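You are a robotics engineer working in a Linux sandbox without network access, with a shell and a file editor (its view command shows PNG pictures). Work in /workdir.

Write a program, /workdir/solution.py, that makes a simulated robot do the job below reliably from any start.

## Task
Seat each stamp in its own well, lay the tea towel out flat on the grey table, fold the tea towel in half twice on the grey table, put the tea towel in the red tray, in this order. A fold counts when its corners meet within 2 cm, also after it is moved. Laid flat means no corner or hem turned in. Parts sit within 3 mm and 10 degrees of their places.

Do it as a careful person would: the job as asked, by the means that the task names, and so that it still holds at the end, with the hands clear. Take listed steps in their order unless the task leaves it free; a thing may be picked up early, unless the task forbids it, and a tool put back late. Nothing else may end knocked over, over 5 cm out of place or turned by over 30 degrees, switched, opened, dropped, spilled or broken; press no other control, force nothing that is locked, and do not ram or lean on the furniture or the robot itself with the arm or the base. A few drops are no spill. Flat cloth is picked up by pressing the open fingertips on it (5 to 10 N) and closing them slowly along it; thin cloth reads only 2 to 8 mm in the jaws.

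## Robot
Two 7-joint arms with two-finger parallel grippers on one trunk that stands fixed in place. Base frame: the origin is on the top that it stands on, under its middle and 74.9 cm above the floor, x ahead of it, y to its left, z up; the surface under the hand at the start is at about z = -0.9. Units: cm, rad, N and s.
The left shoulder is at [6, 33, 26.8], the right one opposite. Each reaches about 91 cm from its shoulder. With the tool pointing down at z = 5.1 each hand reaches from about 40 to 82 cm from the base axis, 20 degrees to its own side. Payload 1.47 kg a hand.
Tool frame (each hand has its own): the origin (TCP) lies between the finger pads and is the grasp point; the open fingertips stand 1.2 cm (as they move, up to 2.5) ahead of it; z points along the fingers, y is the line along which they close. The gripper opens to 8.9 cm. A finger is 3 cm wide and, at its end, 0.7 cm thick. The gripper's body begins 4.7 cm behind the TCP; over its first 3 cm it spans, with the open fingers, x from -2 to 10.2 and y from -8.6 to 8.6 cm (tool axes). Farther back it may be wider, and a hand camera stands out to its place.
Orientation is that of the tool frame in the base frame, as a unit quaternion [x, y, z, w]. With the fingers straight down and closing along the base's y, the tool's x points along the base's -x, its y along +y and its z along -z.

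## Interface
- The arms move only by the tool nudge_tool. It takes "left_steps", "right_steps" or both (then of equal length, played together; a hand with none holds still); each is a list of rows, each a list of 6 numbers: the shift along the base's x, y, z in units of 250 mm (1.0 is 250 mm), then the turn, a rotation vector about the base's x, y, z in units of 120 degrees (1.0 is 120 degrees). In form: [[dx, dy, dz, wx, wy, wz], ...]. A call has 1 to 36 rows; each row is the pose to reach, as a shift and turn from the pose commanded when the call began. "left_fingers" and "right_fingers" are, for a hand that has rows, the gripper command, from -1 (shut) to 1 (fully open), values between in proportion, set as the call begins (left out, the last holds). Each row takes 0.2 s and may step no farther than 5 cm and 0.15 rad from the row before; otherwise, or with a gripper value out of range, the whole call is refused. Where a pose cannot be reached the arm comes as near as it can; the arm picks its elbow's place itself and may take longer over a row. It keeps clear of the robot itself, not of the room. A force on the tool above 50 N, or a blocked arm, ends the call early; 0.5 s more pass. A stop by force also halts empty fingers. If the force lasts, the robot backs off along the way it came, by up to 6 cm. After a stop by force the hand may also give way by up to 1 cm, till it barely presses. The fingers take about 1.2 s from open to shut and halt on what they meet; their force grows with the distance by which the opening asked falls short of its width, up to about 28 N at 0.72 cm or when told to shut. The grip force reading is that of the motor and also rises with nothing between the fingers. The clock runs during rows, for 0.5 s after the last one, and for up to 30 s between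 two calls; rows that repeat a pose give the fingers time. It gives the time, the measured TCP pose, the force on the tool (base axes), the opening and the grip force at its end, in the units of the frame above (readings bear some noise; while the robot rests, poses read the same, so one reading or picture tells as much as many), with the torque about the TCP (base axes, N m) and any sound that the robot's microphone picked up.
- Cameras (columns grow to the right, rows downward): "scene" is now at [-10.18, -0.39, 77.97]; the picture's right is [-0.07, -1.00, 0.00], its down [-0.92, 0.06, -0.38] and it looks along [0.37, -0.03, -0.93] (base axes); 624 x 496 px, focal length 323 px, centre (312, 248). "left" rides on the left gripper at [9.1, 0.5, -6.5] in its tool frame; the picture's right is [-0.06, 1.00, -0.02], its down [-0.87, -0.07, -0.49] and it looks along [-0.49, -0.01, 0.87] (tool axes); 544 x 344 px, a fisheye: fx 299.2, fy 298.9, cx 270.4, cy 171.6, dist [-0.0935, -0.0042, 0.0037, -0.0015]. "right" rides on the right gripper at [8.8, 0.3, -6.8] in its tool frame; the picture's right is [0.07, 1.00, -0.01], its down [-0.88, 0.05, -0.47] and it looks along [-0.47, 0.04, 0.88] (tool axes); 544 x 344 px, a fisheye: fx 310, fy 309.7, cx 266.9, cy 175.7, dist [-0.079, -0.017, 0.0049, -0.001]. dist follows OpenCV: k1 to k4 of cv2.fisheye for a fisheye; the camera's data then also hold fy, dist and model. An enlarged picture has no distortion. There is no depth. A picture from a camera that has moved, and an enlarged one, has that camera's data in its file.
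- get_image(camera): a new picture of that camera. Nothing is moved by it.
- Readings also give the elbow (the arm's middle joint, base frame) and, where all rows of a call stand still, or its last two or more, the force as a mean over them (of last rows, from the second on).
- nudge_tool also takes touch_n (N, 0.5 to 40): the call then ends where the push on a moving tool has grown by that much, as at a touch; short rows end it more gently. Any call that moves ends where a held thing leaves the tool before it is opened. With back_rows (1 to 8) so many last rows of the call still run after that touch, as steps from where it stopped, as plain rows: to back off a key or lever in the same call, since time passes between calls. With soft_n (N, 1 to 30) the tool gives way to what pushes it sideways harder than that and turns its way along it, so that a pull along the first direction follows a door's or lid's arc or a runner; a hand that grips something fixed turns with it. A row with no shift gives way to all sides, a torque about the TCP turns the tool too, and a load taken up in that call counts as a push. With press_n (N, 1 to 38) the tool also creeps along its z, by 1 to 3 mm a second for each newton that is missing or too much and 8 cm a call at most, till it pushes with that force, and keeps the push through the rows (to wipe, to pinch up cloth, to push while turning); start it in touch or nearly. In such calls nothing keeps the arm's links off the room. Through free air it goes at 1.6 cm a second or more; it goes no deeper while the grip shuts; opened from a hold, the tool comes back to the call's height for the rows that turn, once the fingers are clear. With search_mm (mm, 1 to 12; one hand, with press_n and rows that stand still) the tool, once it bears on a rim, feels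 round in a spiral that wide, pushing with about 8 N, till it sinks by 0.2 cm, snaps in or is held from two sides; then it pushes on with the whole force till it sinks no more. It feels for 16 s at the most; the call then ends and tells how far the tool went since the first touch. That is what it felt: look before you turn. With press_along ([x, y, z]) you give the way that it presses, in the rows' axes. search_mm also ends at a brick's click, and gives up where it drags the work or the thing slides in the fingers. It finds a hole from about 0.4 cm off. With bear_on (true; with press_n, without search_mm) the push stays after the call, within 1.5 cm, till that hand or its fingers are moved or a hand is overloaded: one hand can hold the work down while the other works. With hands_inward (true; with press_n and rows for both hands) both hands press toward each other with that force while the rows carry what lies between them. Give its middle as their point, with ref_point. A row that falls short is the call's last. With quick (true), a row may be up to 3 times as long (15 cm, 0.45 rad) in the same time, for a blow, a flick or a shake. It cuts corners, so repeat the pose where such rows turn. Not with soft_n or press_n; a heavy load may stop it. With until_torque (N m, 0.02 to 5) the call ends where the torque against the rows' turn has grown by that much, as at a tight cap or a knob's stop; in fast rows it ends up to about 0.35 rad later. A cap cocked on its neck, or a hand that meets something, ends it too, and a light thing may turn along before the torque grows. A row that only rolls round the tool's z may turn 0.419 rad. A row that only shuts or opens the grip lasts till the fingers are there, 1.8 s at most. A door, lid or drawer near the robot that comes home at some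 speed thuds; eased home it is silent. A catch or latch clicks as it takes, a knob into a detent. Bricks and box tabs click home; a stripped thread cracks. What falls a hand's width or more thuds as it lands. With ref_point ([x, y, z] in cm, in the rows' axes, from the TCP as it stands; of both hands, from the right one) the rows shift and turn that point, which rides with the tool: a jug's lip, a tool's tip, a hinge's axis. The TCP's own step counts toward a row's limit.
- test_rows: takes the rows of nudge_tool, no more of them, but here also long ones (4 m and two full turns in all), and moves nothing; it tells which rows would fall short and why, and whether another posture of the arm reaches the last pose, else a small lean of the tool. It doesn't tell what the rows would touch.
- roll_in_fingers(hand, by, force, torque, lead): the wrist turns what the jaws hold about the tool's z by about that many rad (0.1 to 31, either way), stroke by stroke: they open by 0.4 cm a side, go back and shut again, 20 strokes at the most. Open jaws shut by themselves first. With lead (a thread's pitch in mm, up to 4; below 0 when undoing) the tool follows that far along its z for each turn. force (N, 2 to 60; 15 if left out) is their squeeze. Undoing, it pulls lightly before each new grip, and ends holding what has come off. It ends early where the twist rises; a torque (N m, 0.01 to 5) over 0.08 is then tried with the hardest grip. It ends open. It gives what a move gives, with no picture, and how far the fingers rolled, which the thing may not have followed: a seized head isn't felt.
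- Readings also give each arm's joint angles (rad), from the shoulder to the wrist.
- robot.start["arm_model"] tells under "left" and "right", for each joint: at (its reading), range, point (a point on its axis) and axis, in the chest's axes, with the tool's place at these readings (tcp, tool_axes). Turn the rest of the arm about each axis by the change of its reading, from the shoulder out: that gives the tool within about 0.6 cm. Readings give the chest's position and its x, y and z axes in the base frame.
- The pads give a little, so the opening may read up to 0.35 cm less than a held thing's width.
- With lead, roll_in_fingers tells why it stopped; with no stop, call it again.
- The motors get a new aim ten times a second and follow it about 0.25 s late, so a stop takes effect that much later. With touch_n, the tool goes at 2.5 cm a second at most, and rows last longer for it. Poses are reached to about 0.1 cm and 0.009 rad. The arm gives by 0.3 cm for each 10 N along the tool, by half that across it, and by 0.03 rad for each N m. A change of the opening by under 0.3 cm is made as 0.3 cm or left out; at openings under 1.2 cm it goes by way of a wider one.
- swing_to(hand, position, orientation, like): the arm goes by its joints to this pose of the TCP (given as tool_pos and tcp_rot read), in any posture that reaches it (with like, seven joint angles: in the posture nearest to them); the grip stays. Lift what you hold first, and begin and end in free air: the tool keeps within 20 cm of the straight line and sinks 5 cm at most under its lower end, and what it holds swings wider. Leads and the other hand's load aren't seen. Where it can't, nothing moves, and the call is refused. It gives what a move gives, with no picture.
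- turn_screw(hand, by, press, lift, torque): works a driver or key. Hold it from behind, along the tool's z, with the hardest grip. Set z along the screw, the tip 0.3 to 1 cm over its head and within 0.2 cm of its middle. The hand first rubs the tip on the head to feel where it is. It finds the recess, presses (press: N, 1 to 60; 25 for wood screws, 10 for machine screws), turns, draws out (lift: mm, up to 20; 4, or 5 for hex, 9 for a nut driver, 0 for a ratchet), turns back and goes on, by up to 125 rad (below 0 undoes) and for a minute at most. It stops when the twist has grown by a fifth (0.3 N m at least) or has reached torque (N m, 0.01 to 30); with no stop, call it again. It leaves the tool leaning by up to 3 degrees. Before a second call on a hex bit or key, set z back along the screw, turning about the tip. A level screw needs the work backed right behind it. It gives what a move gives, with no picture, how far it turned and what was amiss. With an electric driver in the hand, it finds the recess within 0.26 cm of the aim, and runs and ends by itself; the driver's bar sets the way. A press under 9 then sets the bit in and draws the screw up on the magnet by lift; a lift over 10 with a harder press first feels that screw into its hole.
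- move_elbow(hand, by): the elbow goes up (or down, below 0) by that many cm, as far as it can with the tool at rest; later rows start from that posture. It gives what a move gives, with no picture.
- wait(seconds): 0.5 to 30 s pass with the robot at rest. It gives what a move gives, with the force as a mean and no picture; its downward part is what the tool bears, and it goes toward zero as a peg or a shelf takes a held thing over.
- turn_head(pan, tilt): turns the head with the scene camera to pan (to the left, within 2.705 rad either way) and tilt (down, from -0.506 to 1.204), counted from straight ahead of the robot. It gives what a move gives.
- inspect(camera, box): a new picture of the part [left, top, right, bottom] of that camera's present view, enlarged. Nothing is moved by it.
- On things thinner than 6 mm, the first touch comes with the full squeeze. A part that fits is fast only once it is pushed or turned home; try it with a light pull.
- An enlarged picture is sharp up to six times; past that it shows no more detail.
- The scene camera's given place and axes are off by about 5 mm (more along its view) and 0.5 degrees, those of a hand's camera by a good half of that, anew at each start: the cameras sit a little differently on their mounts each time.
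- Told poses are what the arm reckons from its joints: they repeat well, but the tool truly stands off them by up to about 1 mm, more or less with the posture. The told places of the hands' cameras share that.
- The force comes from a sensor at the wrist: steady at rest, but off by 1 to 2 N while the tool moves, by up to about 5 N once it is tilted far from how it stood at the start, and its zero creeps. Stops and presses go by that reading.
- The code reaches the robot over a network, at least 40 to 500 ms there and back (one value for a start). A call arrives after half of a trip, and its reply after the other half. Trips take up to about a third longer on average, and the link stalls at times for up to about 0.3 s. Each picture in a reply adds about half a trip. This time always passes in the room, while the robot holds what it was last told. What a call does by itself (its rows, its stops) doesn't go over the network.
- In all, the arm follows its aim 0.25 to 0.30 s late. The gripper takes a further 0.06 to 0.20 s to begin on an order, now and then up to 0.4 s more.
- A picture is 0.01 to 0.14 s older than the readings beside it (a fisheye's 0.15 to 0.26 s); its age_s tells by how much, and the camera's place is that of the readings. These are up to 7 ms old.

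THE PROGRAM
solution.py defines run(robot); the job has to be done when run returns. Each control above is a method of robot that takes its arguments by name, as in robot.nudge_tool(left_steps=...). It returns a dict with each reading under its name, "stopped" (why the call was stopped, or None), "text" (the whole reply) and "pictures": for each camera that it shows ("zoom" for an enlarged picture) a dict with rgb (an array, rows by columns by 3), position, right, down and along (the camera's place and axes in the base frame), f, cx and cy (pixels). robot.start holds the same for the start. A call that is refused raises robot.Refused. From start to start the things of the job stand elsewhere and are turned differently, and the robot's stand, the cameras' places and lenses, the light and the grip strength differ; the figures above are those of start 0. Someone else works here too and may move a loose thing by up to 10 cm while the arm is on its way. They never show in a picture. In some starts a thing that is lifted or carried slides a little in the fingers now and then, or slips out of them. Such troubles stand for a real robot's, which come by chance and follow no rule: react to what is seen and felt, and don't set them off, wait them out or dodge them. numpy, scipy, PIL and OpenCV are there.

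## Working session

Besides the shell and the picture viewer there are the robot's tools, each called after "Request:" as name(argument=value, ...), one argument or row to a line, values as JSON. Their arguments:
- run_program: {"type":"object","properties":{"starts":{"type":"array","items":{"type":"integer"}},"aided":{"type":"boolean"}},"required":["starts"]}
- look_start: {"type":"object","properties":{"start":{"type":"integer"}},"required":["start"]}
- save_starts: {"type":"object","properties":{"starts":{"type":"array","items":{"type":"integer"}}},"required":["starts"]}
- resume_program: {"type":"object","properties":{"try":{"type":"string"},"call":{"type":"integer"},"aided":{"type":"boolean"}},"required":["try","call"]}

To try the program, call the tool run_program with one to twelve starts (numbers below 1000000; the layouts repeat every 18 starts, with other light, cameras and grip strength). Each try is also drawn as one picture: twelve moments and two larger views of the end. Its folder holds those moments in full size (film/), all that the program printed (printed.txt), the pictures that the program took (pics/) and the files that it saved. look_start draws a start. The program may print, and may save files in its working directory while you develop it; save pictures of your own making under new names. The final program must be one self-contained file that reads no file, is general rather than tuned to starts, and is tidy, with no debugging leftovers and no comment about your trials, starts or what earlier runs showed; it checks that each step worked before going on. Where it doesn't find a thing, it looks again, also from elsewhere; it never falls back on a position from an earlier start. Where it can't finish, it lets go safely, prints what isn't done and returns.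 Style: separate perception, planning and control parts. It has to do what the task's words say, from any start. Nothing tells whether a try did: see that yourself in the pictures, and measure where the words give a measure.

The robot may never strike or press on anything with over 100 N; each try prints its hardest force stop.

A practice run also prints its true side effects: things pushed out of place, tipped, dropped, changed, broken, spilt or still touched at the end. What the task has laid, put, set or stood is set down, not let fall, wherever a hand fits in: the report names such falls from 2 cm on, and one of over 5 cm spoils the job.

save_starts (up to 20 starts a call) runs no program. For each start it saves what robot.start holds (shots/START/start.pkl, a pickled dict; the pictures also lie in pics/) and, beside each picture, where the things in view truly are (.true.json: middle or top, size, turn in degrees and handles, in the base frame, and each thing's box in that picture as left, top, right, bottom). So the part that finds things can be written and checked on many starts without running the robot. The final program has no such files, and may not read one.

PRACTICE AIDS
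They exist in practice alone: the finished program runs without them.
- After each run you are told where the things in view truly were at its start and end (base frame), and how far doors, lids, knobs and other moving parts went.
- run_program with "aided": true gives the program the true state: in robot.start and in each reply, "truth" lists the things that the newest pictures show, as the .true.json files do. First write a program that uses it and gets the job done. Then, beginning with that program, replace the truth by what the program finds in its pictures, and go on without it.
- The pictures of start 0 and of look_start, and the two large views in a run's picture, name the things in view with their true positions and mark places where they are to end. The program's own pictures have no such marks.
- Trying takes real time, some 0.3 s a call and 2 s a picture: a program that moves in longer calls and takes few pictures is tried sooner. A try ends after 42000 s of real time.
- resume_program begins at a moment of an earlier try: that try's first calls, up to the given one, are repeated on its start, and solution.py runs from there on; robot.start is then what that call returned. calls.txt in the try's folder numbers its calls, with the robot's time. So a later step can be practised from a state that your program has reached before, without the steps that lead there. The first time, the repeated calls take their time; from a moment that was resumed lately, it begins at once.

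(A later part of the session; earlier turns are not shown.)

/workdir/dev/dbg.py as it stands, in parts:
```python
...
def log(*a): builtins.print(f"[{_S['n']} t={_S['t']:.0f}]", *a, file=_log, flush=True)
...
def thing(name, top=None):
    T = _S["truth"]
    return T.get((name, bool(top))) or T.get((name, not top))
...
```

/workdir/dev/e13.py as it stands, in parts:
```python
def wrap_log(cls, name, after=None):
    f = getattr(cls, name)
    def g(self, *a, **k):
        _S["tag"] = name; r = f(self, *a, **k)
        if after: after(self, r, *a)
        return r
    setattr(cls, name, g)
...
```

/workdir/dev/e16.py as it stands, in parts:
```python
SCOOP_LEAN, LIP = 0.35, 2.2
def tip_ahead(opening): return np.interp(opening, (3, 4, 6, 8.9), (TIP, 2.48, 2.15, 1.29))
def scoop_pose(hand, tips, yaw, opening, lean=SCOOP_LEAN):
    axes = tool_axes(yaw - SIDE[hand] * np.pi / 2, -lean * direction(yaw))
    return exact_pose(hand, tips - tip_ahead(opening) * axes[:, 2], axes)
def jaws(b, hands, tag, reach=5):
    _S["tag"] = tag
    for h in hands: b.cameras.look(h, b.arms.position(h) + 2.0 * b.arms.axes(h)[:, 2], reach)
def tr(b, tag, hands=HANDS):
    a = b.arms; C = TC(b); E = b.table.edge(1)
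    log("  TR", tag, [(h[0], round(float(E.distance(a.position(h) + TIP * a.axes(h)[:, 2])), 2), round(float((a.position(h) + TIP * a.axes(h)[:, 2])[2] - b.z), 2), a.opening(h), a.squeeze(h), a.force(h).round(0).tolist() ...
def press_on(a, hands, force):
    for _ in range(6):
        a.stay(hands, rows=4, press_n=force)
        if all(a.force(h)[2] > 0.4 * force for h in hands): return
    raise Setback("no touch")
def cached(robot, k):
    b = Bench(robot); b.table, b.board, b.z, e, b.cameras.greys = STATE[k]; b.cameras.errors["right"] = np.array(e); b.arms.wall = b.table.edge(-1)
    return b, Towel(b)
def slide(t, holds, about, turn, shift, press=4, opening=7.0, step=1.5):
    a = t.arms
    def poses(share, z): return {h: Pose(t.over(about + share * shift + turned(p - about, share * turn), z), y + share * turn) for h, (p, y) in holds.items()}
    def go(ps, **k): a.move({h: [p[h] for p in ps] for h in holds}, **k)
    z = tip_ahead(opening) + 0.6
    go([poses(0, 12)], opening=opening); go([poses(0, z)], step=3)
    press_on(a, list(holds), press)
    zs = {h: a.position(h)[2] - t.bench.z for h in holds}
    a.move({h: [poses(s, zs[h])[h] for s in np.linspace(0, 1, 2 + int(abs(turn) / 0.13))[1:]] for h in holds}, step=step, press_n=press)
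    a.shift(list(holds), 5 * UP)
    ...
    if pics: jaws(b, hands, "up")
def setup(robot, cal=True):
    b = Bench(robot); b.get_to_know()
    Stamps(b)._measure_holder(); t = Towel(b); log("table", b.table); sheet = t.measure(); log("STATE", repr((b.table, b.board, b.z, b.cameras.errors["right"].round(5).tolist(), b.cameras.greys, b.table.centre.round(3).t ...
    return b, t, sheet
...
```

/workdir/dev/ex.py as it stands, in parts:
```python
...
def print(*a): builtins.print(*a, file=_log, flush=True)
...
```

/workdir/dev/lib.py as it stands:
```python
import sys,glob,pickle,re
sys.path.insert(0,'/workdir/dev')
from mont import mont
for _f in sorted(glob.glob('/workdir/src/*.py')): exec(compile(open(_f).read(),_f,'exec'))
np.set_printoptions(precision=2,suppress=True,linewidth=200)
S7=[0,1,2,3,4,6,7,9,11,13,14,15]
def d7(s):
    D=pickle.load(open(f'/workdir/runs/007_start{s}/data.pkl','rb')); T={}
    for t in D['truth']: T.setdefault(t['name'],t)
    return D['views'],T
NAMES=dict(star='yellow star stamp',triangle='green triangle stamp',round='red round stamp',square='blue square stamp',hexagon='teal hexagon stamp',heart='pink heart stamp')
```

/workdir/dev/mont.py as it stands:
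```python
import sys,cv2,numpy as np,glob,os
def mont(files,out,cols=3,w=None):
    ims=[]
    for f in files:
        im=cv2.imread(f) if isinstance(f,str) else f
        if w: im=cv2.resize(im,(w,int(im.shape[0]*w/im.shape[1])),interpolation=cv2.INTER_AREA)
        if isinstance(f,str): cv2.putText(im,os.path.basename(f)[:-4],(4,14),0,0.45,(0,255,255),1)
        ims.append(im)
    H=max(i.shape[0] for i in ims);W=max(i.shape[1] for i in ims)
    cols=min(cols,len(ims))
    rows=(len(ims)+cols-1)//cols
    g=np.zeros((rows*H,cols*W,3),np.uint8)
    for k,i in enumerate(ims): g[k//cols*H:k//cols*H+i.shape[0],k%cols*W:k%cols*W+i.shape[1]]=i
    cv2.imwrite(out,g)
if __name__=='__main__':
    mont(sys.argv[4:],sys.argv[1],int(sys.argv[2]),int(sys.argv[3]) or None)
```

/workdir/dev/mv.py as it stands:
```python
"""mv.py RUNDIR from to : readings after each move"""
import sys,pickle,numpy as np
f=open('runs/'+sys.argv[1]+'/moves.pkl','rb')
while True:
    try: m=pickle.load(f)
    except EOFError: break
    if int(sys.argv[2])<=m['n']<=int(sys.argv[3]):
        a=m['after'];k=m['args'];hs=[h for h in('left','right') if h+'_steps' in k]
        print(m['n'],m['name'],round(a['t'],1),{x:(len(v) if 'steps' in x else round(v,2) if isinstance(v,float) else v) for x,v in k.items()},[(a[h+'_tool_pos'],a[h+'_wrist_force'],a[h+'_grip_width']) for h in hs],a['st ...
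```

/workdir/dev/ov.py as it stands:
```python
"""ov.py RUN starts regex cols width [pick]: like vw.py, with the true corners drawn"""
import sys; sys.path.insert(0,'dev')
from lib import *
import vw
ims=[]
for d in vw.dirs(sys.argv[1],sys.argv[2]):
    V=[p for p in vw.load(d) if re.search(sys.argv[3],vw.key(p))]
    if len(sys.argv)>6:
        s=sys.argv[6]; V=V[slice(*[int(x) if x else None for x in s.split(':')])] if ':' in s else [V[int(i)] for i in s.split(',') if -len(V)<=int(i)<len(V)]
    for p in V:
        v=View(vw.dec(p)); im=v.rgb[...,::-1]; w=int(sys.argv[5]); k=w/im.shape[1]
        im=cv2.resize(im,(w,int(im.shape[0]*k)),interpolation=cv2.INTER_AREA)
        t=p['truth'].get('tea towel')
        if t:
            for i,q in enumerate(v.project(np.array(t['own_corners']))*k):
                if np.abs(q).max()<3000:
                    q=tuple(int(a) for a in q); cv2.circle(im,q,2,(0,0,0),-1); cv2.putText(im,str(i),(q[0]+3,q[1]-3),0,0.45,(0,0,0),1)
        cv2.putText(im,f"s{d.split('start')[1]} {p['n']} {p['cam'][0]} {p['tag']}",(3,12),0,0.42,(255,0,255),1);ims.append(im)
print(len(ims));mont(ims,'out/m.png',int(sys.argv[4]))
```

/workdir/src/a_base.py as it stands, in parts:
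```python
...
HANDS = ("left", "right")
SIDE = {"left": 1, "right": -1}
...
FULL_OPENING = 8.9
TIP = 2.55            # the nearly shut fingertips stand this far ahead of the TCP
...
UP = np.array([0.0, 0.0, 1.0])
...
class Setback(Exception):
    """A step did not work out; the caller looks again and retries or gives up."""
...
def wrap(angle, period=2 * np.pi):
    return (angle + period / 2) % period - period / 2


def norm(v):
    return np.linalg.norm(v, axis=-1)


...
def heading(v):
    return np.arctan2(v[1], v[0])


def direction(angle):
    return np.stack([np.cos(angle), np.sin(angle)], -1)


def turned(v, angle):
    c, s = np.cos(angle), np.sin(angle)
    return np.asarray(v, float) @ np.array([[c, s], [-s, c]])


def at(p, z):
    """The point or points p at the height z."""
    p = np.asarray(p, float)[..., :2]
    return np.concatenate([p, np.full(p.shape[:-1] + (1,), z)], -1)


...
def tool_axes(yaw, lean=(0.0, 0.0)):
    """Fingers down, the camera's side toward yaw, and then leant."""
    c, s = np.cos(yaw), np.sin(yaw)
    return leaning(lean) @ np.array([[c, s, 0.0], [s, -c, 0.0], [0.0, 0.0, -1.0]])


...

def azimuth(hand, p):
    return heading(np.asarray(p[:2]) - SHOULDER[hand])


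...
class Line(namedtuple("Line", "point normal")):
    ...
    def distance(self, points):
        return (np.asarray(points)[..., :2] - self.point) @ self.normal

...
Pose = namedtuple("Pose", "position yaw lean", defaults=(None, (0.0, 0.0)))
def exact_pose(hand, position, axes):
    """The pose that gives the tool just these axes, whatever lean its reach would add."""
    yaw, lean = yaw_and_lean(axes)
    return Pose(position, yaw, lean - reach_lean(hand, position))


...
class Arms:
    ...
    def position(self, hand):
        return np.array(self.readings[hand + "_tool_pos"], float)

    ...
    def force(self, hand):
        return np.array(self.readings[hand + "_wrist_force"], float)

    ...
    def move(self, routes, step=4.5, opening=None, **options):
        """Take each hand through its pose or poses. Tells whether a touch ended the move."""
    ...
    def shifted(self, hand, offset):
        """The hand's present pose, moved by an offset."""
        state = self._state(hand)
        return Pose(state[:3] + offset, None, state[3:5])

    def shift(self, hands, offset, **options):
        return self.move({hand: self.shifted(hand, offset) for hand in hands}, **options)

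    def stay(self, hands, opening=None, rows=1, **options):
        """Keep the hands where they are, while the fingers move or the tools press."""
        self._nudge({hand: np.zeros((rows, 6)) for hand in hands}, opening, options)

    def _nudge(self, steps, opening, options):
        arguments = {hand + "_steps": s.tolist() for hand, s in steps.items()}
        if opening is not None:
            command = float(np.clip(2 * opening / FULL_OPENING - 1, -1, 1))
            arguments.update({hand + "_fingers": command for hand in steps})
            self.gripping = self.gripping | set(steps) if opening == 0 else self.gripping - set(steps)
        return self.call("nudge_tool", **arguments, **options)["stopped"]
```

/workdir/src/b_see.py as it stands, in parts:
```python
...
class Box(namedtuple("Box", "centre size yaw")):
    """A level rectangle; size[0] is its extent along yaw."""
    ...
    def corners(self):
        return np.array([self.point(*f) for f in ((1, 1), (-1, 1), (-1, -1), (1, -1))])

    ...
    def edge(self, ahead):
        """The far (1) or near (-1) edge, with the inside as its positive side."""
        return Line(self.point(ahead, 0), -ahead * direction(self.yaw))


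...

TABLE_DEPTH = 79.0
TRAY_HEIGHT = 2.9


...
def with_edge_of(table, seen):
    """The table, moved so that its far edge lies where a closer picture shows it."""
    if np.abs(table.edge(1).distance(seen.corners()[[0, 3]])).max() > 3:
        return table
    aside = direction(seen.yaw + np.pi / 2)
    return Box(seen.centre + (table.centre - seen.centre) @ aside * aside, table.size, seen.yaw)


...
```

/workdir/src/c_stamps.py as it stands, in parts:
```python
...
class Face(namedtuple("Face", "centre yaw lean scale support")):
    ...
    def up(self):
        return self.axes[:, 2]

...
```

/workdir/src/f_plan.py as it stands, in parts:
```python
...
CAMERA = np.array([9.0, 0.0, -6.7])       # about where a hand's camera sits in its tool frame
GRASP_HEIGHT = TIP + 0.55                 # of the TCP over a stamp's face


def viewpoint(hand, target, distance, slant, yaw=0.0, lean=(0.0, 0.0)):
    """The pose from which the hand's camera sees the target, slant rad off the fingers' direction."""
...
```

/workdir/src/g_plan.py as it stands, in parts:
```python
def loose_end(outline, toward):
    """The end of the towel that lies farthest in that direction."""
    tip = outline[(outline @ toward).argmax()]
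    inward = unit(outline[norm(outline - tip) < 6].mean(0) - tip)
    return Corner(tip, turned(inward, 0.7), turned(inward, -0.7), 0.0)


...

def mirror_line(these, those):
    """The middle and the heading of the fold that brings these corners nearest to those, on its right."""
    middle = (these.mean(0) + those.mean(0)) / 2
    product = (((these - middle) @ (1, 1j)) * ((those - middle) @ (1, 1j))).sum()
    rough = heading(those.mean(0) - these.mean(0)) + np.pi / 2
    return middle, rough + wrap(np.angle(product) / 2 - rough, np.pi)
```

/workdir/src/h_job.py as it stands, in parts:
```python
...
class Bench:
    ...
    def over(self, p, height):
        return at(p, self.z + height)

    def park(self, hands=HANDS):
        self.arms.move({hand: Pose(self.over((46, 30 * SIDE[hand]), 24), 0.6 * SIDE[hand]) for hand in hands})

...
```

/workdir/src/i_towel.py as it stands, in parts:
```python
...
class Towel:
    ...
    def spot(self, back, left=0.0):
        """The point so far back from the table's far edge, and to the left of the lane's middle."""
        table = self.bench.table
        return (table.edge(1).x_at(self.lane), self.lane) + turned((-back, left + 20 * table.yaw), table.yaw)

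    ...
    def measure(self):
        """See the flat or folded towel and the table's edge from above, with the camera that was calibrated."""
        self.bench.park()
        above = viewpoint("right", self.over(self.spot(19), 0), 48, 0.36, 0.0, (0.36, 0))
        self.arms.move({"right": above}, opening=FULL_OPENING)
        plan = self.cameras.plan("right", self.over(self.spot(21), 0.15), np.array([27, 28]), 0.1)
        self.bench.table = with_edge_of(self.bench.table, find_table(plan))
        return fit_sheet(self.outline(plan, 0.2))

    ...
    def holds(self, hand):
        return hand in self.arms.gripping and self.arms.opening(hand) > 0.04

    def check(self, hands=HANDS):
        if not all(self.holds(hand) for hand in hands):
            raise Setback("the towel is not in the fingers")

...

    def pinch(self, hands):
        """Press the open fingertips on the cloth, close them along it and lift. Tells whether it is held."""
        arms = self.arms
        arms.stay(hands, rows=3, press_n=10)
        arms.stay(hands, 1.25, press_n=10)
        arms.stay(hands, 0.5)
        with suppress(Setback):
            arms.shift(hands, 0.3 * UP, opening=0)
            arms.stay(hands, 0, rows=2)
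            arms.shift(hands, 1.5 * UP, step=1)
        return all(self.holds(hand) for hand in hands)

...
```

```bash
cd /workdir && cut -c1-300 runs/027_start10/log.txt; python3 dev/vw.py 27 all "measure|pin|w[12]|up" 4 380 -8:
```

```text
[7 t=279] SHEET [[57.1, 23.0], [25.5, 21.5], [28.2, -22.2], [59.8, -20.4]] sides [31.72 43.75 31.66 43.5 ] skew -0.49 gaps [0.24 0.24 0.24 0.61] dent 0.21
[7 t=279]   TRUE  [[25.4, 21.0, -0.7], [27.9, -22.0, -0.7], [59.0, -20.0, -0.6], [56.9, 22.5, -0.7]] 0.99 0.2 d01 d32 d03 d12 d02 d13 [43.1, 42.6, 31.5, 31.2, 53.0, 53.1]
[17 t=302] SHEET [[59.9, 23.2], [28.1, 21.3], [31.4, -22.3], [63.0, -20.2]] sides [31.85 43.73 31.72 43.5 ] skew -0.6 gaps [0.23 0.25 0.26 0.63] dent 0.25
[17 t=302]   TRUE  [[28.0, 20.8, -0.7], [31.1, -22.2, -0.7], [62.2, -19.8, -0.6], [59.6, 22.7, -0.7]] 1.0 0.2 d01 d32 d03 d12 d02 d13 [43.1, 42.6, 31.7, 31.2, 53.1, 53.2]
[17 t=302] edge dist [ 1.02 32.87 32.78  1.06] Box(centre=array([23.  ,  0.04]), size=array([ 79.  , 130.45]), yaw=np.float64(0.07400000000000034))
[18 t=305] READY
[25 t=319]   TR pin [('l', 1.75, -1.11, 5.08, 2.3, [1.0, -1.0, 6.0]), ('r', 1.77, -1.01, 5.04, 2.0, [1.0, -1.0, 6.0])] [[28.0, 20.8, -0.7], [31.1, -22.2, -0.7], [62.2, -19.8, -0.7], [59.5, 22.7, -0.7]]
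[31 t=325]   TR slid [('l', 0.96, -1.1, 5.12, 2.5, [-1.0, -0.0, 7.0]), ('r', 0.97, -1.06, 5.08, 2.3, [-1.0, -0.0, 6.0])] [[28.7, 20.9, -0.7], [31.7, -22.1, -0.7], [62.9, -19.7, -0.7], [60.3, 22.7, -0.7]]
[33 t=328]   TR w3.5 [('l', 0.74, -0.69, 3.6, 2.2, [-1.0, -1.0, 8.0]), ('r', 0.81, -0.61, 3.6, 2.6, [-2.0, 0.0, 8.0])] [[29.6, 20.9, -0.7], [32.6, -22.1, -0.7], [63.8, -19.6, -0.7], [61.1, 22.8, -0.7]]
[35 t=331]   TR w2.2 [('l', 0.61, -0.4, 2.28, 2.7, [-1.0, -1.0, 7.0]), ('r', 0.65, -0.32, 2.24, 2.4, [-1.0, 0.0, 7.0])] [[30.3, 21.0, -0.7], [33.3, -22.0, -0.7], [64.5, -19.6, -0.7], [61.6, 22.7, -0.7]]
[41 t=338]   TR w1.25 [('l', 0.44, -0.27, 1.44, 4.2, [1.0, -1.0, 6.0]), ('r', 0.47, -0.15, 1.32, 2.0, [-0.0, 0.0, 6.0])] [[30.9, 21.1, -0.7], [34.0, -21.9, -0.7], [64.5, -19.5, -0.1], [61.5, 22.7, -0.5]]
[47 t=345]   TR shut [('l', 0.19, 0.06, 0.28, 13.2, [2.0, 0.0, 9.0]), ('r', 0.2, -0.07, 0.72, 16.1, [6.0, 1.0, 4.0])] [[32.1, 21.7, -0.7], [34.6, -21.4, -0.7], [64.6, -19.5, 0.4], [61.5, 22.9, 1.4]]
[48 t=347]   SHORT left [61.7  21.17  3.16] None at [61.25 21.15  2.49] -1.5 shift scoop
[48 t=347]   SHORT right [ 64.6  -17.88   3.03] None at [ 64.21 -17.9    2.57] 1.65 shift scoop
[49 t=347]   TR up [('l', 0.66, 0.89, 0.2, 27.7, [1.0, -1.0, -0.0]), ('r', 0.61, 0.98, 0.24, 2.7, [0.0, 0.0, 0.0])] [[32.2, 21.6, -0.7], [34.6, -21.4, -0.7], [64.0, -19.7, 1.5], [61.0, 22.9, 2.2]]
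8
```

View /workdir/out/m.png

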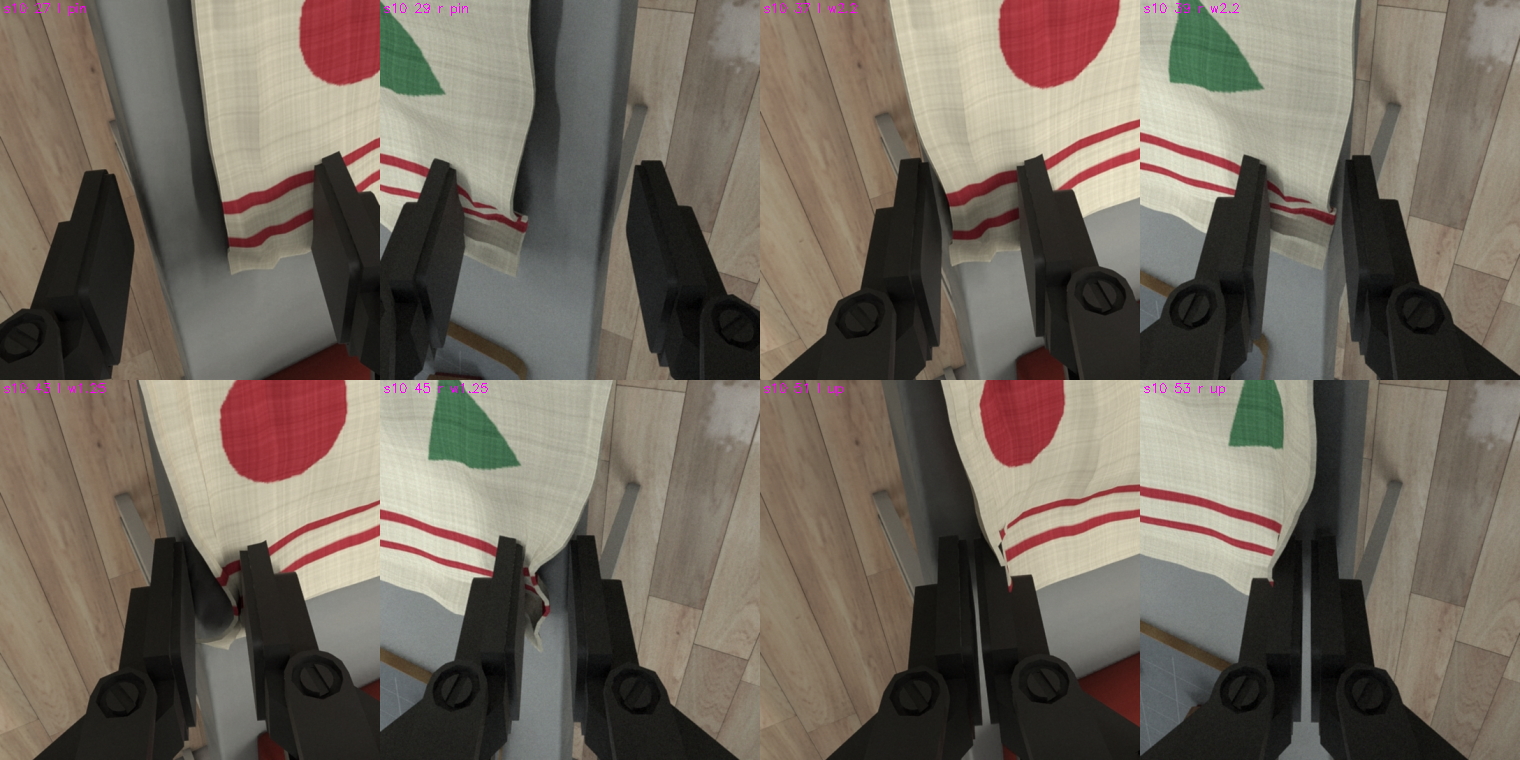

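```bash
cd /workdir
python3 - <<'E'
s=open('src/a_base.py').read()
s=s.replace('''def azimuth(hand, p):''','''def tip_ahead(opening):
    """How far the fingertips stand ahead of the TCP."""
    return np.interp(opening, (3, 4, 6, FULL_OPENING), (TIP, 2.48, 2.15, 1.29))


def azimuth(hand, p):''')
open('src/a_base.py','w').write(s)
s=open('src/b_see.py').read()
s=s.replace('''    aside = direction(seen.yaw + np.pi / 2)
    return Box(seen.centre + (table.centre - seen.centre) @ aside * aside, table.size, seen.yaw)''','''    aside = turned(table.centre - seen.centre, -seen.yaw)[1]
    return Box(seen.centre + turned((EDGE_ROUNDING, aside), seen.yaw), table.size, seen.yaw)''')
s=s.replace("TABLE_DEPTH = 79.0\n","TABLE_DEPTH = 79.0\nEDGE_ROUNDING = 0.35      # the table's edge lies so far beyond its level top\n")
open('src/b_see.py','w').write(s)
s=open('src/g_plan.py').read()
s=s[:s.index('def mirror_line')]+'''def hem_pose(hand, tips, ahead, lean=0.0, opening=0.0):
    """The fingers close along the heading ahead, on either side of tips; leant, the far one reaches lower."""
    axes = tool_axes(ahead - SIDE[hand] * np.pi / 2, -lean * direction(ahead))
    return exact_pose(hand, tips - tip_ahead(opening) * axes[:, 2], axes)


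def folding_arc(hand, start, goal, ahead):
    """The way of a held hem from the table's edge over the fold; lower than a half circle, so it never tugs."""
    poses = []
    for angle in np.linspace(0, np.pi, 13)[1:]:
        tips = start + (goal - start) * (1 - np.cos(angle)) / 2 + 0.36 * norm(goal - start) * np.sin(angle) * UP
        poses.append(hem_pose(hand, tips, ahead, SCOOP_LEAN * max(0.0, 1 - angle)))
    return poses

'''
s=s.replace('''
def loose_end(''','''
SCOOP_LEAN = 0.35
LIP = 2.2                 # how much of a scooped hem stands between the pads


def loose_end(''',1)
open('src/g_plan.py','w').write(s)
s=open('src/i_towel.py').read()
s=s.replace("self.over(self.spot(21), 0.15)","self.over(self.spot(21), 0.3)")
s=s.replace('''    def pinch(self, hands):''','''    def press_on(self, hands, force):
        for _ in range(6):
            self.arms.stay(hands, rows=4, press_n=force)
            if all(self.arms.force(hand)[2] > 0.4 * force for hand in hands):
                return
        raise Setback("the fingers do not reach the towel")

    def pinch(self, hands):''')
s=s.replace('''        arms = self.arms
        arms.stay(hands, rows=3, press_n=10)
        arms.stay(hands, 1.25, press_n=10)
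        arms.stay(hands, 0.5)
''','''        self.arms.stay(hands, rows=3, press_n=10)
        self.arms.stay(hands, 1.25, press_n=10)
        self.arms.stay(hands, 0.5)
        return self.shut_and_lift(hands)

    def shut_and_lift(self, hands):
        arms = self.arms
''')
s+='''class Folding(Towel):
    """Folds the towel and carries it. All its layers are taken at once, by scooping them up at the table's edge."""

    def bring_to_edge(self, sheet, side, left, holds):
        """Slide and turn the towel until that side lies along the table's edge. Gives it as it then lies."""
        table = self.bench.table
        first, last = sheet.corners[[side, side - 3]]
        turn = wrap(table.yaw + np.pi / 2 - heading(last - first) + np.pi / 2) - np.pi / 2
        goal = self.spot(1.4, left) - turned((first + last) / 2 - sheet.point(0, 0), turn)
        self._slide(sheet.point(0, 0), goal, turn, holds)
        return self.measure()

    def _slide(self, middle, goal, turn, holds):
        """Press the spread fingertips on the towel and move it as a whole."""
        def route(hand, shares, height):
            point, yaw = holds[hand]
            return [Pose(at(middle + share * (goal - middle) + turned(point - middle, share * turn), height),
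                         yaw + share * turn) for share in shares]

        arms, opening = self.arms, 7.0
        self.bench.park()
        arms.move({hand: route(hand, [0], self.bench.z + 10) for hand in holds}, opening=opening)
        arms.move({hand: route(hand, [0], self.bench.z + tip_ahead(opening) + 0.9) for hand in holds}, step=3)
        self.press_on(holds, 4)
        shares = np.linspace(0, 1, 2 + int(abs(turn) / 0.12))[1:]
        arms.move({hand: route(hand, shares, arms.position(hand)[2]) for hand in holds}, step=1.5, press_n=4)
        arms.shift(holds, 6 * UP, step=3)

    def scoop(self, hems):
        """Take the hem at these points: the near finger draws it over the edge, the far one turns it up.

        Gives how far the towel was drawn.
        """
        def pose(hand, height):
            tips = self.over(hems[hand] + (opening / 2 * np.cos(SCOOP_LEAN) - LIP) * ahead, height)
            return hem_pose(hand, tips - opening / 2 * np.sin(SCOOP_LEAN) * UP, table.yaw, SCOOP_LEAN, opening)

        arms, table, opening = self.arms, self.bench.table, 5.0
        ahead = direction(table.yaw)
        self.bench.park()
        arms.move({hand: pose(hand, 6) for hand in hems}, opening=opening)
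        arms.move({hand: pose(hand, 0.5) for hand in hems}, step=2)
        self.press_on(hems, 5)
        for width in (opening, 3.5, 2.2, 1.25):
            short = {hand: table.edge(1).distance(self._tips(hand)) - width / 2 * np.sin(SCOOP_LEAN) ** 2 - 0.1 for hand in hems}
            arms.move({hand: arms.shifted(hand, at(short[hand] * ahead, 0)) for hand in hems}, 0.4, width, press_n=5)
        drawn = np.mean([table.edge(1).distance(hem) for hem in hems.values()]) + LIP - 0.1
        self.shut_and_lift(hems)
        self.check(hems)
        return drawn * ahead

    def _tips(self, hand):
        return self.arms.position(hand) + TIP * self.arms.axes(hand)[:, 2]

    def fold(self, sheet, places):
        """Lay the far hem onto the near one; the hands hold it at those fractions of its half length."""
        yaw = self.bench.table.yaw
        drawn = self.scoop({hand: sheet.point(1, left) for hand, left in places.items()})
        goals = {hand: self.over(sheet.point(-1, left) + drawn + LIP * direction(yaw), 1.0) for hand, left in places.items()}
        self.arms.move({hand: folding_arc(hand, self._tips(hand), goals[hand], yaw) for hand in goals}, step=2)
        self.check(goals)
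        self.lay_lip(goals, yaw)
        return self.measure()

    def lay_lip(self, feet, yaw):
        """Let go of the upturned hem and stroke it down with the far finger."""
        def far_finger(back, up):
            return {hand: hem_pose(hand, foot + at(-(back + opening / 2) * direction(yaw), up), yaw) for hand, foot in feet.items()}

        arms, opening = self.arms, 2.5
        arms.stay(feet, opening, rows=2)
        way = [far_finger(back, up) for back, up in ((-1.25, 1.3), (0.2, 1.3), (1.0, 0.8), (1.6, -0.1))]
        arms.move({hand: [poses[hand] for poses in way] for hand in feet}, step=0.7)
        self.press_on(feet, 6)
        arms.shift(feet, 7 * UP, step=2)

'''
open('src/i_towel.py','w').write(s)
s=open('dev/e16.py').read()
a=s.index('def jaws'); b=s.index('def press_on'); c=s.index('def cached'); d=s.index('def slide'); e=s.index('def setup')
s=s[a:b]+s[c:d]+s[e:]+'''
def _after(name, pics=False):
    def f(s, r, *a):
        hands = list(a[0]) if name not in ("_slide",) else list(a[3])
        tr(s.bench, name, hands)
        if pics: jaws(s.bench, hands, name, 7)
    return f
for _n in ("_slide", "scoop", "lay_lip"): wrap_log(Folding, _n, _after(_n, _n != "_slide"))
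_ll = Folding.lay_lip
def _ll2(s, feet, *a):
    tr(s.bench, "placed", list(feet)); jaws(s.bench, list(feet), "placed", 7); return _ll(s, feet, *a)
Folding.lay_lip = _ll2
def spread(tag):
    C = np.array(thing("tea towel")["own_corners"]); log(tag, "d03 d12 d01 d32", [float(norm(C[i] - C[j]).round(1)) for i, j in ((0, 3), (1, 2), (0, 1), (3, 2))], "all", norm(C - C[:, None]).max().round(1))
'''
open('dev/e16.py','w').write(s)
E
cat > dev/e17.py <<'E'
def run2(robot):
    b, t = cached(robot, 10); f = Folding(b); sheet = f.measure(); yaw = b.table.yaw
    sheet = f.bring_to_edge(sheet, 3, 0, {h: (sheet.point(0.85, 0.76 * SIDE[h]), yaw) for h in HANDS})
    half = f.fold(sheet, {h: 0.9 * SIDE[h] for h in HANDS}); spread("FOLD1")
    half = f.bring_to_edge(half, 0, 11 - f.lane, {h: (half.point(0, 0.78 * SIDE[h]), yaw + np.pi / 2) for h in HANDS}); spread("TURN1")
    packet = f.fold(half, {"left": 0.0}); spread("FOLD2")
    packet = f.bring_to_edge(packet, 1, 11 - f.lane, {"left": (packet.point(0, 0), yaw + np.pi / 2)}); spread("TURN2")
    f.scoop({"left": packet.point(1, 0)})
E
sh dev/b.sh dev/e13.py dev/e16.py dev/e17.py
```

```text
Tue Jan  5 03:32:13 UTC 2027
```

Request:
resume_program(
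  try="025_start10",
  call=131,
  aided=true,
)

```text
start 10: the program ran to its end; ended at 307 s after 20 calls; force stops 0; side effects: gift tray was pushed out of place; picture: runs/028_start10/film.png
truly, at the start (base frame, cm): yellow star stamp middle [60.6, -44.5, 1.6], turned 72.0 degrees; green triangle stamp middle [60.0, -30.2, 1.6], turned -23.0 degrees; red round stamp middle [51.4, -46.2, 1.6], turned -124.0 degrees; blue square stamp middle [57.8, -39.1, 1.6], turned -34.0 degrees; teal hexagon stamp middle [52.4, -29.2, 1.6], turned -177.0 degrees; pink heart stamp middle [49.3, -36.0, 1.6], turned 121.0 degrees; tea towel middle [38.3, -5.8, 1.1], its own corners [[25.5, -11.7, -0.7], [41.1, -10.2, -0.7], [46.4, 2.0, -0.7], [30.9, -7.3, 2.4]], 23% lying open; grey table top [23.0, -2.7, -0.8], turned -86.0 degrees; red tray top [43.1, 31.4, -0.4], turned -85.0 degrees; wooden stamp holder middle [38.4, -35.7, 0.4], turned 86.0 degrees; grey project board middle [45.7, -36.2, -0.3], turned 86.0 degrees
truly, at the end (base frame, cm): yellow star stamp middle [60.6, -44.5, 1.6], turned 72.0 degrees; green triangle stamp middle [60.0, -30.2, 1.6], turned -23.0 degrees; red round stamp middle [51.4, -46.2, 1.6], turned -124.0 degrees; blue square stamp middle [57.8, -39.1, 1.6], turned -34.0 degrees; teal hexagon stamp middle [52.4, -29.2, 1.6], turned -177.0 degrees; pink heart stamp middle [49.3, -36.0, 1.6], turned 121.0 degrees; tea towel middle [45.5, 0.6, -0.6], its own corners [[28.0, 21.1, -0.7], [31.1, -21.9, -0.7], [62.2, -19.4, -0.6], [59.5, 23.1, -0.7]], 100% lying open; grey table top [23.0, -2.7, -0.8], turned -86.0 degrees; red tray top [43.1, 40.2, -0.4], turned -86.0 degrees; grey project board middle [45.7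, -36.2, -0.3], turned 86.0 degrees; wooden stamp holder middle [38.4, -35.7, 0.4], turned 86.0 degrees; red tray middle [43.1, 40.2, 0.8], turned 94.0 degrees
```

```bash
cd /workdir && cut -c1-300 runs/028_start10/log.txt | grep -v TRUE; python3 dev/ov.py 28 all "." 5 300 1:
```

```text
[7 t=278] SHEET [[57.1, 22.9], [25.5, 21.4], [28.2, -22.1], [59.7, -20.4]] sides [31.64 43.62 31.5  43.32] skew -0.5 gaps [0.25 0.26 0.29 0.58] dent 0.25
[15 t=295]   TR _slide [('l', 3.86, 5.09, 7.0, 0.1, [0.0, -0.0, 0.0]), ('r', 3.84, 5.26, 6.96, 0.1, [0.0, -0.0, 0.0])] [[28.0, 21.1, -0.7], [31.1, -21.9, -0.7], [62.2, -19.4, -0.6], [59.5, 23.1, -0.7]]
[19 t=302] SHEET [[59.7, 23.4], [28.1, 21.5], [31.5, -22.0], [63.0, -19.7]] sides [31.7  43.65 31.64 43.28] skew -0.48 gaps [0.17 0.25 0.29 0.58] dent 0.25
[20 t=306] END NameError("name 'SCOOP_LEAN' is not defined")   drawn = self.scoop({hand: sheet.point(1, left) for hand, left in places.items()})
  File "solution.py", line 1742, in g
    _S["tag"] = name; r = f(self, *a, **k)
                          ~^^^^^^^^^^^^^^^
  File "solution.py", line 1649, in scoop
    arms.move({hand: pose(hand, 6) for hand in hems}, opening=opening)
                     ~~~~^^^^^^^^^
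  File "solution.py", line 1643, in pose
    tips = self.over(hems[hand] + (opening / 2 * np.cos(SCOOP_LEAN) - LIP) * ahead, height)
                                                        ^^^^^^^^^^
NameError: name 'SCOOP_LEAN' is not defined

1
```

View /workdir/out/m.png

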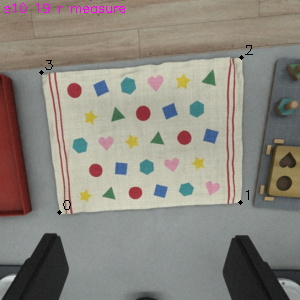

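```bash
cd /workdir && python3 - <<'E'
s=open('src/f_plan.py').read()
s=s.replace('''# of the TCP over a stamp's face
''','''# of the TCP over a stamp's face
SCOOP_LEAN = 0.35
LIP = 2.2                                 # how much of a scooped hem stands between the pads
''')
open('src/f_plan.py','w').write(s)
E
cat > dev/names.py <<'E'
import symtable,builtins,sys,ast,re
src=open(sys.argv[1]).read(); top=symtable.symtable(src,'s','exec')
known={s.get_name() for s in top.get_symbols() if s.is_assigned() or s.is_imported() or s.is_namespace()}|set(dir(builtins))
def walk(t):
    for s in t.get_symbols():
        if s.is_global() and s.is_referenced() and s.get_name() not in known: print('UNDEFINED',s.get_name(),'in',t.get_name())
    for c in t.get_children(): walk(c)
walk(top)
defs=set(re.findall(r'def (\w+)',src))|set(re.findall(r'\b(\w+)(?=(?:, [\w.]+)* [|-]?= )',src))|set(' '.join(re.findall(r'namedtuple\("\w+", "([\w ]+)"',src)).split())|{'_replace'}
for a in set(re.findall(r'(?:self|arms|bench|cameras)\.(\w+)',src))-defs: print('ATTR?',a)
E
cat > dev/b.sh <<'E'
cd /workdir; cat src/*.py dev/dbg.py "$@" > solution.py && python3 dev/names.py solution.py; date
E
sh dev/b.sh dev/e13.py dev/e16.py dev/e17.py
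```

```text
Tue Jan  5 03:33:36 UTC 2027
```

Request:
resume_program(
  try="025_start10",
  call=131,
  aided=true,
)

```text
start 10: the program ran to its end; ended at 539 s after 132 calls; force stops 0; side effects: gift tray was pushed out of place; tea towel is still touched; picture: runs/029_start10/film.png
truly, at the start (base frame, cm): yellow star stamp middle [60.6, -44.5, 1.6], turned 72.0 degrees; green triangle stamp middle [60.0, -30.2, 1.6], turned -23.0 degrees; red round stamp middle [51.4, -46.2, 1.6], turned -124.0 degrees; blue square stamp middle [57.8, -39.1, 1.6], turned -34.0 degrees; teal hexagon stamp middle [52.4, -29.2, 1.6], turned -177.0 degrees; pink heart stamp middle [49.3, -36.0, 1.6], turned 121.0 degrees; tea towel middle [38.3, -5.8, 1.1], its own corners [[25.5, -11.7, -0.7], [41.1, -10.2, -0.7], [46.4, 2.0, -0.7], [30.9, -7.3, 2.4]], 23% lying open; grey table top [23.0, -2.7, -0.8], turned -86.0 degrees; red tray top [43.1, 31.4, -0.4], turned -85.0 degrees; wooden stamp holder middle [38.4, -35.7, 0.4], turned 86.0 degrees; grey project board middle [45.7, -36.2, -0.3], turned 86.0 degrees
truly, at the end (base frame, cm): yellow star stamp middle [60.6, -44.5, 1.6], turned 72.0 degrees; green triangle stamp middle [60.0, -30.2, 1.6], turned -23.0 degrees; red round stamp middle [51.4, -46.2, 1.6], turned -124.0 degrees; blue square stamp middle [57.8, -39.1, 1.6], turned -34.0 degrees; teal hexagon stamp middle [52.4, -29.2, 1.6], turned -177.0 degrees; pink heart stamp middle [49.3, -36.0, 1.6], turned 121.0 degrees; tea towel middle [52.5, 11.3, -0.2], its own corners [[63.6, 4.5, 1.5], [63.1, 5.2, -0.6], [62.7, 5.4, -0.4], [63.4, 6.3, 0.5]], 26% lying open; grey table top [23.0, -2.7, -0.8], turned -86.0 degrees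; red tray top [43.1, 40.2, -0.4], turned -86.0 degrees; grey project board middle [45.7, -36.2, -0.3], turned 86.0 degrees; wooden stamp holder middle [38.4, -35.7, 0.4], turned 86.0 degrees; red tray middle [43.1, 40.2, 0.8], turned 94.0 degrees
```

```bash
cd /workdir && cut -c1-300 runs/029_start10/log.txt | grep -v TRUE | tail -n +3; python3 dev/ov.py 29 all "." 5 300 2:
```

```text
[19 t=304] SHEET [[59.8, 23.4], [28.1, 21.6], [31.3, -21.9], [62.9, -19.9]] sides [31.75 43.61 31.62 43.42] skew -0.59 gaps [0.26 0.24 0.25 0.61] dent 0.24
[32 t=330]   TR scoop [('l', 0.36, 0.92, 0.2, 27.7, [0.0, -1.0, -0.0]), ('r', 0.24, 1.03, 0.2, 28.0, [0.0, 0.0, 0.0])] [[31.5, 21.4, -0.7], [34.6, -21.6, -0.7], [64.6, -19.3, 1.5], [61.2, 22.5, 0.8]]
[38 t=341]   TR placed [('l', 27.36, 0.99, 0.2, 28.3, [0.0, -1.0, 1.0]), ('r', 27.46, 1.0, 0.2, 28.5, [0.0, 0.0, 0.0])] [[31.0, 21.4, -0.7], [34.8, -21.5, -0.6], [36.9, -20.9, 1.6], [33.9, 21.1, 0.8]]
[47 t=356]   TR lay_lip [('l', 30.17, 7.01, 2.48, 0.0, [1.0, -0.0, 0.0]), ('r', 30.27, 7.01, 2.48, 0.1, [0.0, -0.0, 0.0])] [[31.1, 21.5, -0.7], [34.7, -21.5, -0.6], [34.9, -21.1, 0.1], [33.0, 21.0, 0.1]]
[56 t=371] SHEET [[47.2, 23.6], [31.4, 21.7], [34.8, -21.6], [50.5, -20.3]] sides [15.9  43.42 15.76 44.02] skew 0.8 gaps [0.72 0.14 0.08 0.39] dent 0.35
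[56 t=371] FOLD1 d03 d12 d01 d32 [2.1, 0.8, 43.2, 42.1] all 43.2
[66 t=396]   TR _slide [('l', 6.28, 5.31, 6.96, 0.1, [0.0, -0.0, 0.0]), ('r', 40.29, 5.4, 7.0, 0.1, [0.0, -0.0, 0.0])] [[59.8, 20.7, -0.7], [16.7, 19.2, -0.6], [17.2, 19.0, 0.1], [59.2, 18.8, 0.1]]
[71 t=410] SHEET [[59.9, 20.3], [16.4, 19.4], [17.1, 3.2], [60.9, 4.5]] sides [43.55 16.15 43.79 15.85] skew -0.82 gaps [0.15 0.18 0.5  0.88] dent 0.47
[71 t=410] TURN1 d03 d12 d01 d32 [2.1, 0.9, 43.1, 42.0] all 43.1
[85 t=440]   TR scoop [('l', 0.15, 1.15, 0.28, 28.0, [0.0, -1.0, 0.0])] [[63.8, 20.4, -0.2], [20.4, 19.0, -0.6], [20.8, 18.8, 0.2], [62.3, 19.0, 1.6]]
[89 t=450]   TR placed [('l', 39.33, 1.11, 0.28, 28.2, [1.0, -1.0, 4.0])] [[21.1, 19.2, 2.1], [20.4, 19.0, -0.6], [20.9, 18.8, -0.4], [20.7, 17.8, 1.4]]
[96 t=463]   TR lay_lip [('l', 42.26, 7.24, 2.48, 0.0, [1.0, -1.0, -0.0])] [[20.2, 19.8, 0.2], [20.4, 19.0, -0.6], [20.9, 18.8, -0.5], [20.2, 18.2, -0.7]]
[103 t=477] SHEET [[41.2, 20.4], [19.5, 20.0], [19.2, 3.4], [41.5, 3.7]] sides [21.78 16.68 22.32 16.71] skew 0.43 gaps [0.22 0.35 1.48 0.4 ] dent 0.56
[103 t=477] FOLD2 d03 d12 d01 d32 [1.8, 0.5, 1.1, 0.9] all 1.8
[112 t=497]   TR _slide [('l', 12.53, 5.55, 7.0, 0.1, [0.0, -0.0, 0.0])] [[60.5, 4.4, 0.2], [60.3, 5.2, -0.7], [59.8, 5.3, -0.5], [60.4, 6.1, -0.7]]
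[116 t=507] SHEET [[59.7, 20.9], [37.5, 18.3], [39.6, 2.4], [61.5, 4.6]] sides [22.38 16.08 21.98 16.37] skew -0.26 gaps [0.37 0.29 0.21 0.65] dent 0.39
[116 t=507] TURN2 d03 d12 d01 d32 [1.9, 0.5, 1.2, 1.0] all 1.9
[130 t=535]   TR scoop [('l', 0.12, 1.41, 0.28, 7.5, [1.0, -1.0, -0.0])] [[63.6, 4.5, 1.6], [63.1, 5.2, -0.6], [62.7, 5.4, -0.4], [63.4, 6.3, 0.5]]
14
```

View /workdir/out/m.png

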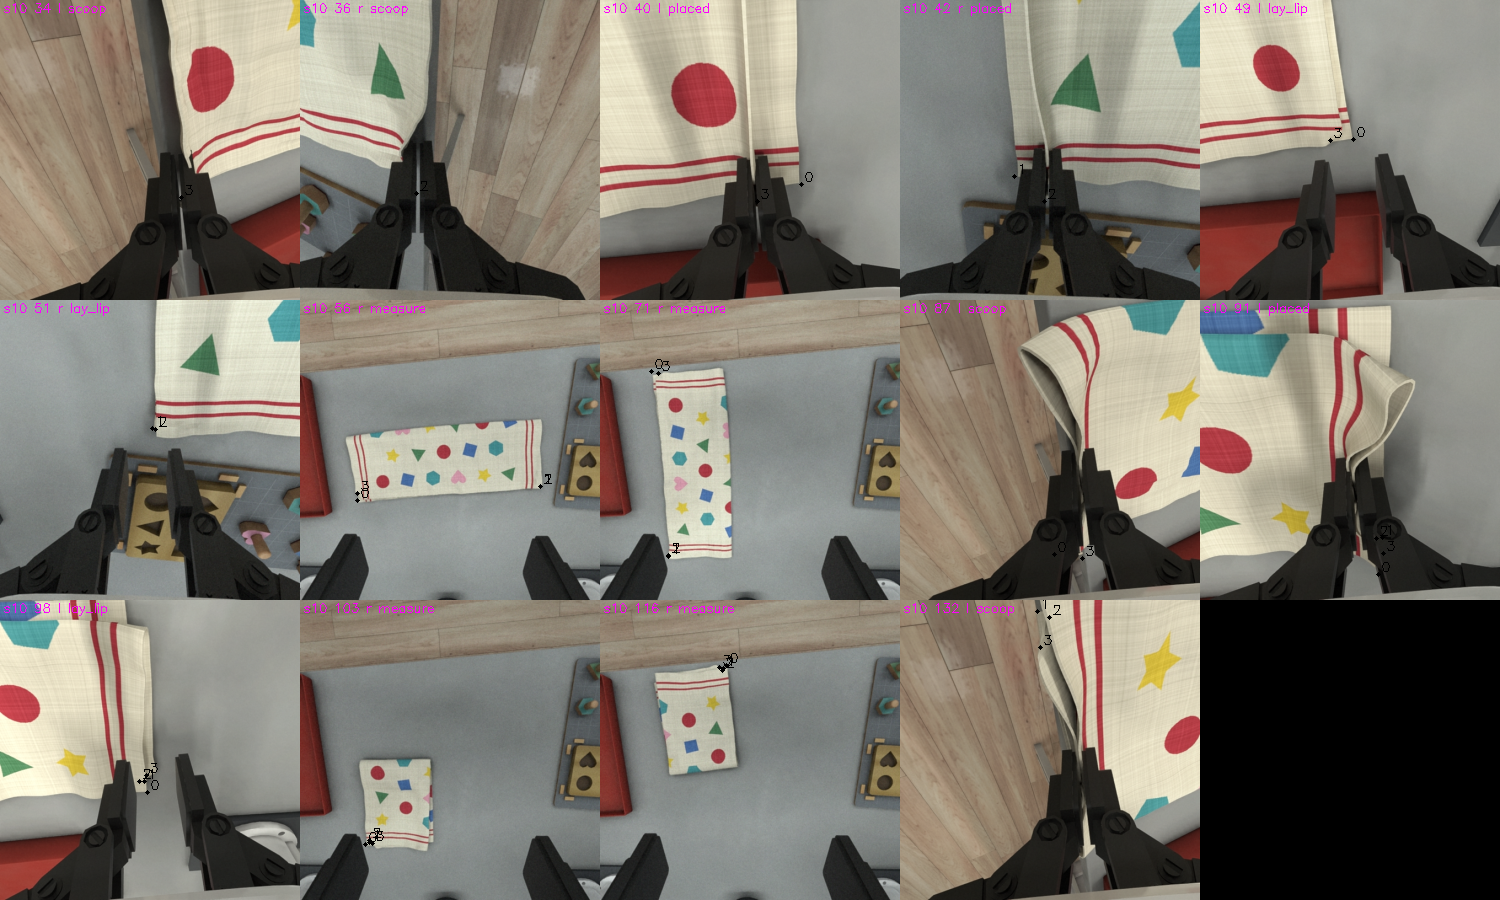

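```bash
cd /workdir; python3 dev/ov.py 29 all "^(34|40|49|132) " 2 640; python3 dev/mv.py 029_start10 21 31 | cut -c1-260 | sed "s/'left_steps': [0-9]*, //; s/'left_fingers': [-.0-9]*, //; s/nudge_tool//"; python3 dev/mv.py 029_start10 119 129 | cut -c1-200
```

```text
4
21  313.4 {'right_steps': 16, 'right_fingers': 0.12} [([59.25, 22.29, 8.41], [0.2, -0.2, 0.0], 5.0), ([61.66, -19.13, 8.34], [0.6, -0.1, 0.3], 4.96)] 
22  315.0 {'right_steps': 2, 'right_fingers': 0.12} [([60.85, 21.32, 6.53], [0.7, -0.4, -0.1], 5.0), ([63.64, -17.78, 6.48], [0.7, -0.4, 0.2], 4.96)] 
23  316.7 {'right_steps': 3} [([61.01, 21.34, 1.1], [1.0, -0.6, 0.2], 5.0), ([63.67, -17.66, 0.96], [0.4, -0.3, 0.2], 4.96)] 
24  318.6 {'right_steps': 4, 'press_n': 5} [([60.82, 21.22, 0.52], [2.4, -0.5, 5.9], 5.04), ([63.54, -17.72, 0.61], [1.5, -0.3, 6.0], 5.0)] 
25  320.2 {'right_steps': 3, 'right_fingers': 0.12, 'press_n': 5} [([61.68, 21.26, 0.47], [-0.8, -0.8, 7.0], 5.12), ([64.55, -17.6, 0.57], [-1.0, -0.1, 6.9], 5.04)] 
26  322.1 {'right_steps': 1, 'right_fingers': -0.21, 'press_n': 5} [([61.99, 21.26, 0.88], [-2.2, -0.6, 13.1], 3.68), ([64.95, -17.61, 0.97], [-1.8, -0.8, 12.1], 3.6)] 
27  323.7 {'right_steps': 1, 'right_fingers': -0.51, 'press_n': 5} [([62.21, 21.28, 1.19], [-1.8, -1.0, 9.0], 2.28), ([64.98, -17.55, 1.26], [-1.2, -0.2, 8.5], 2.28)] 
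28  325.5 {'right_steps': 1, 'right_fingers': -0.72, 'press_n': 5} [([62.12, 21.28, 1.36], [-1.2, -1.3, 9.8], 1.36), ([65.02, -17.6, 1.44], [-0.2, -0.3, 9.0], 1.36)] 
29  327.4 {'right_steps': 1, 'right_fingers': -1.0} [([62.07, 21.32, 1.52], [-0.4, -0.1, 6.8], 0.32), ([64.95, -17.55, 1.58], [-0.6, -0.3, 6.6], 0.2)] 
30  328.8 {'right_steps': 2, 'right_fingers': -1.0} [([62.07, 21.33, 1.54], [-0.6, 0.1, 7.4], 0.28), ([64.95, -17.55, 1.58], [-0.6, -0.4, 6.7], 0.2)] 
31  330.3 {'right_steps': 2} [([61.84, 21.35, 2.52], [0.3, -1.0, -0.3], 0.2), ([64.86, -17.64, 2.62], [0.4, 0.1, 0.1], 0.2)] 
119 nudge_tool 518.9 {'left_steps': 16, 'left_fingers': 0.12} [([60.6, 13.86, 7.53], [0.3, -0.7, 0.0], 5.0)] 
120 nudge_tool 520.2 {'left_steps': 1, 'left_fingers': 0.12} [([61.48, 12.84, 6.59], [0.8, -0.7, 0.1], 5.0)] 
121 nudge_tool 522.0 {'left_steps': 3} [([61.58, 12.79, 1.0], [0.3, -0.5, 0.5], 5.0)] 
122 nudge_tool 523.9 {'left_steps': 4, 'press_n': 5} [([61.48, 12.8, 0.83], [1.5, -0.6, 4.1], 5.04)] 
123 nudge_tool 525.6 {'left_steps': 3, 'left_fingers': 0.12, 'press_n': 5} [([62.32, 12.78, 0.76], [-1.3, -0.8, 6.6], 5.12)] 
124 nudge_tool 527.4 {'left_steps': 1, 'left_fingers': -0.21, 'press_n': 5} [([62.67, 12.74, 1.15], [-2.0, -0.6, 12.0], 3.68)] 
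125 nudge_tool 529.1 {'left_steps': 1, 'left_fingers': -0.51, 'press_n': 5} [([62.71, 12.72, 1.47], [-1.7, -1.5, 9.8], 2.28)] 
126 nudge_tool 530.7 {'left_steps': 1, 'left_fingers': -0.72, 'press_n': 5} [([62.76, 12.78, 1.64], [-0.7, -1.0, 8.0], 1.4)] 
127 nudge_tool 532.5 {'left_steps': 1, 'left_fingers': -1.0} [([62.81, 12.82, 1.94], [-0.8, -1.2, 8.1], 0.28)] 
128 nudge_tool 534.0 {'left_steps': 2, 'left_fingers': -1.0} [([62.81, 12.82, 1.94], [-0.9, -1.3, 8.1], 0.28)] 
129 nudge_tool 535.4 {'left_steps': 2} [([62.71, 12.92, 3.0], [0.8, -0.9, -0.2], 0.28)] 
```

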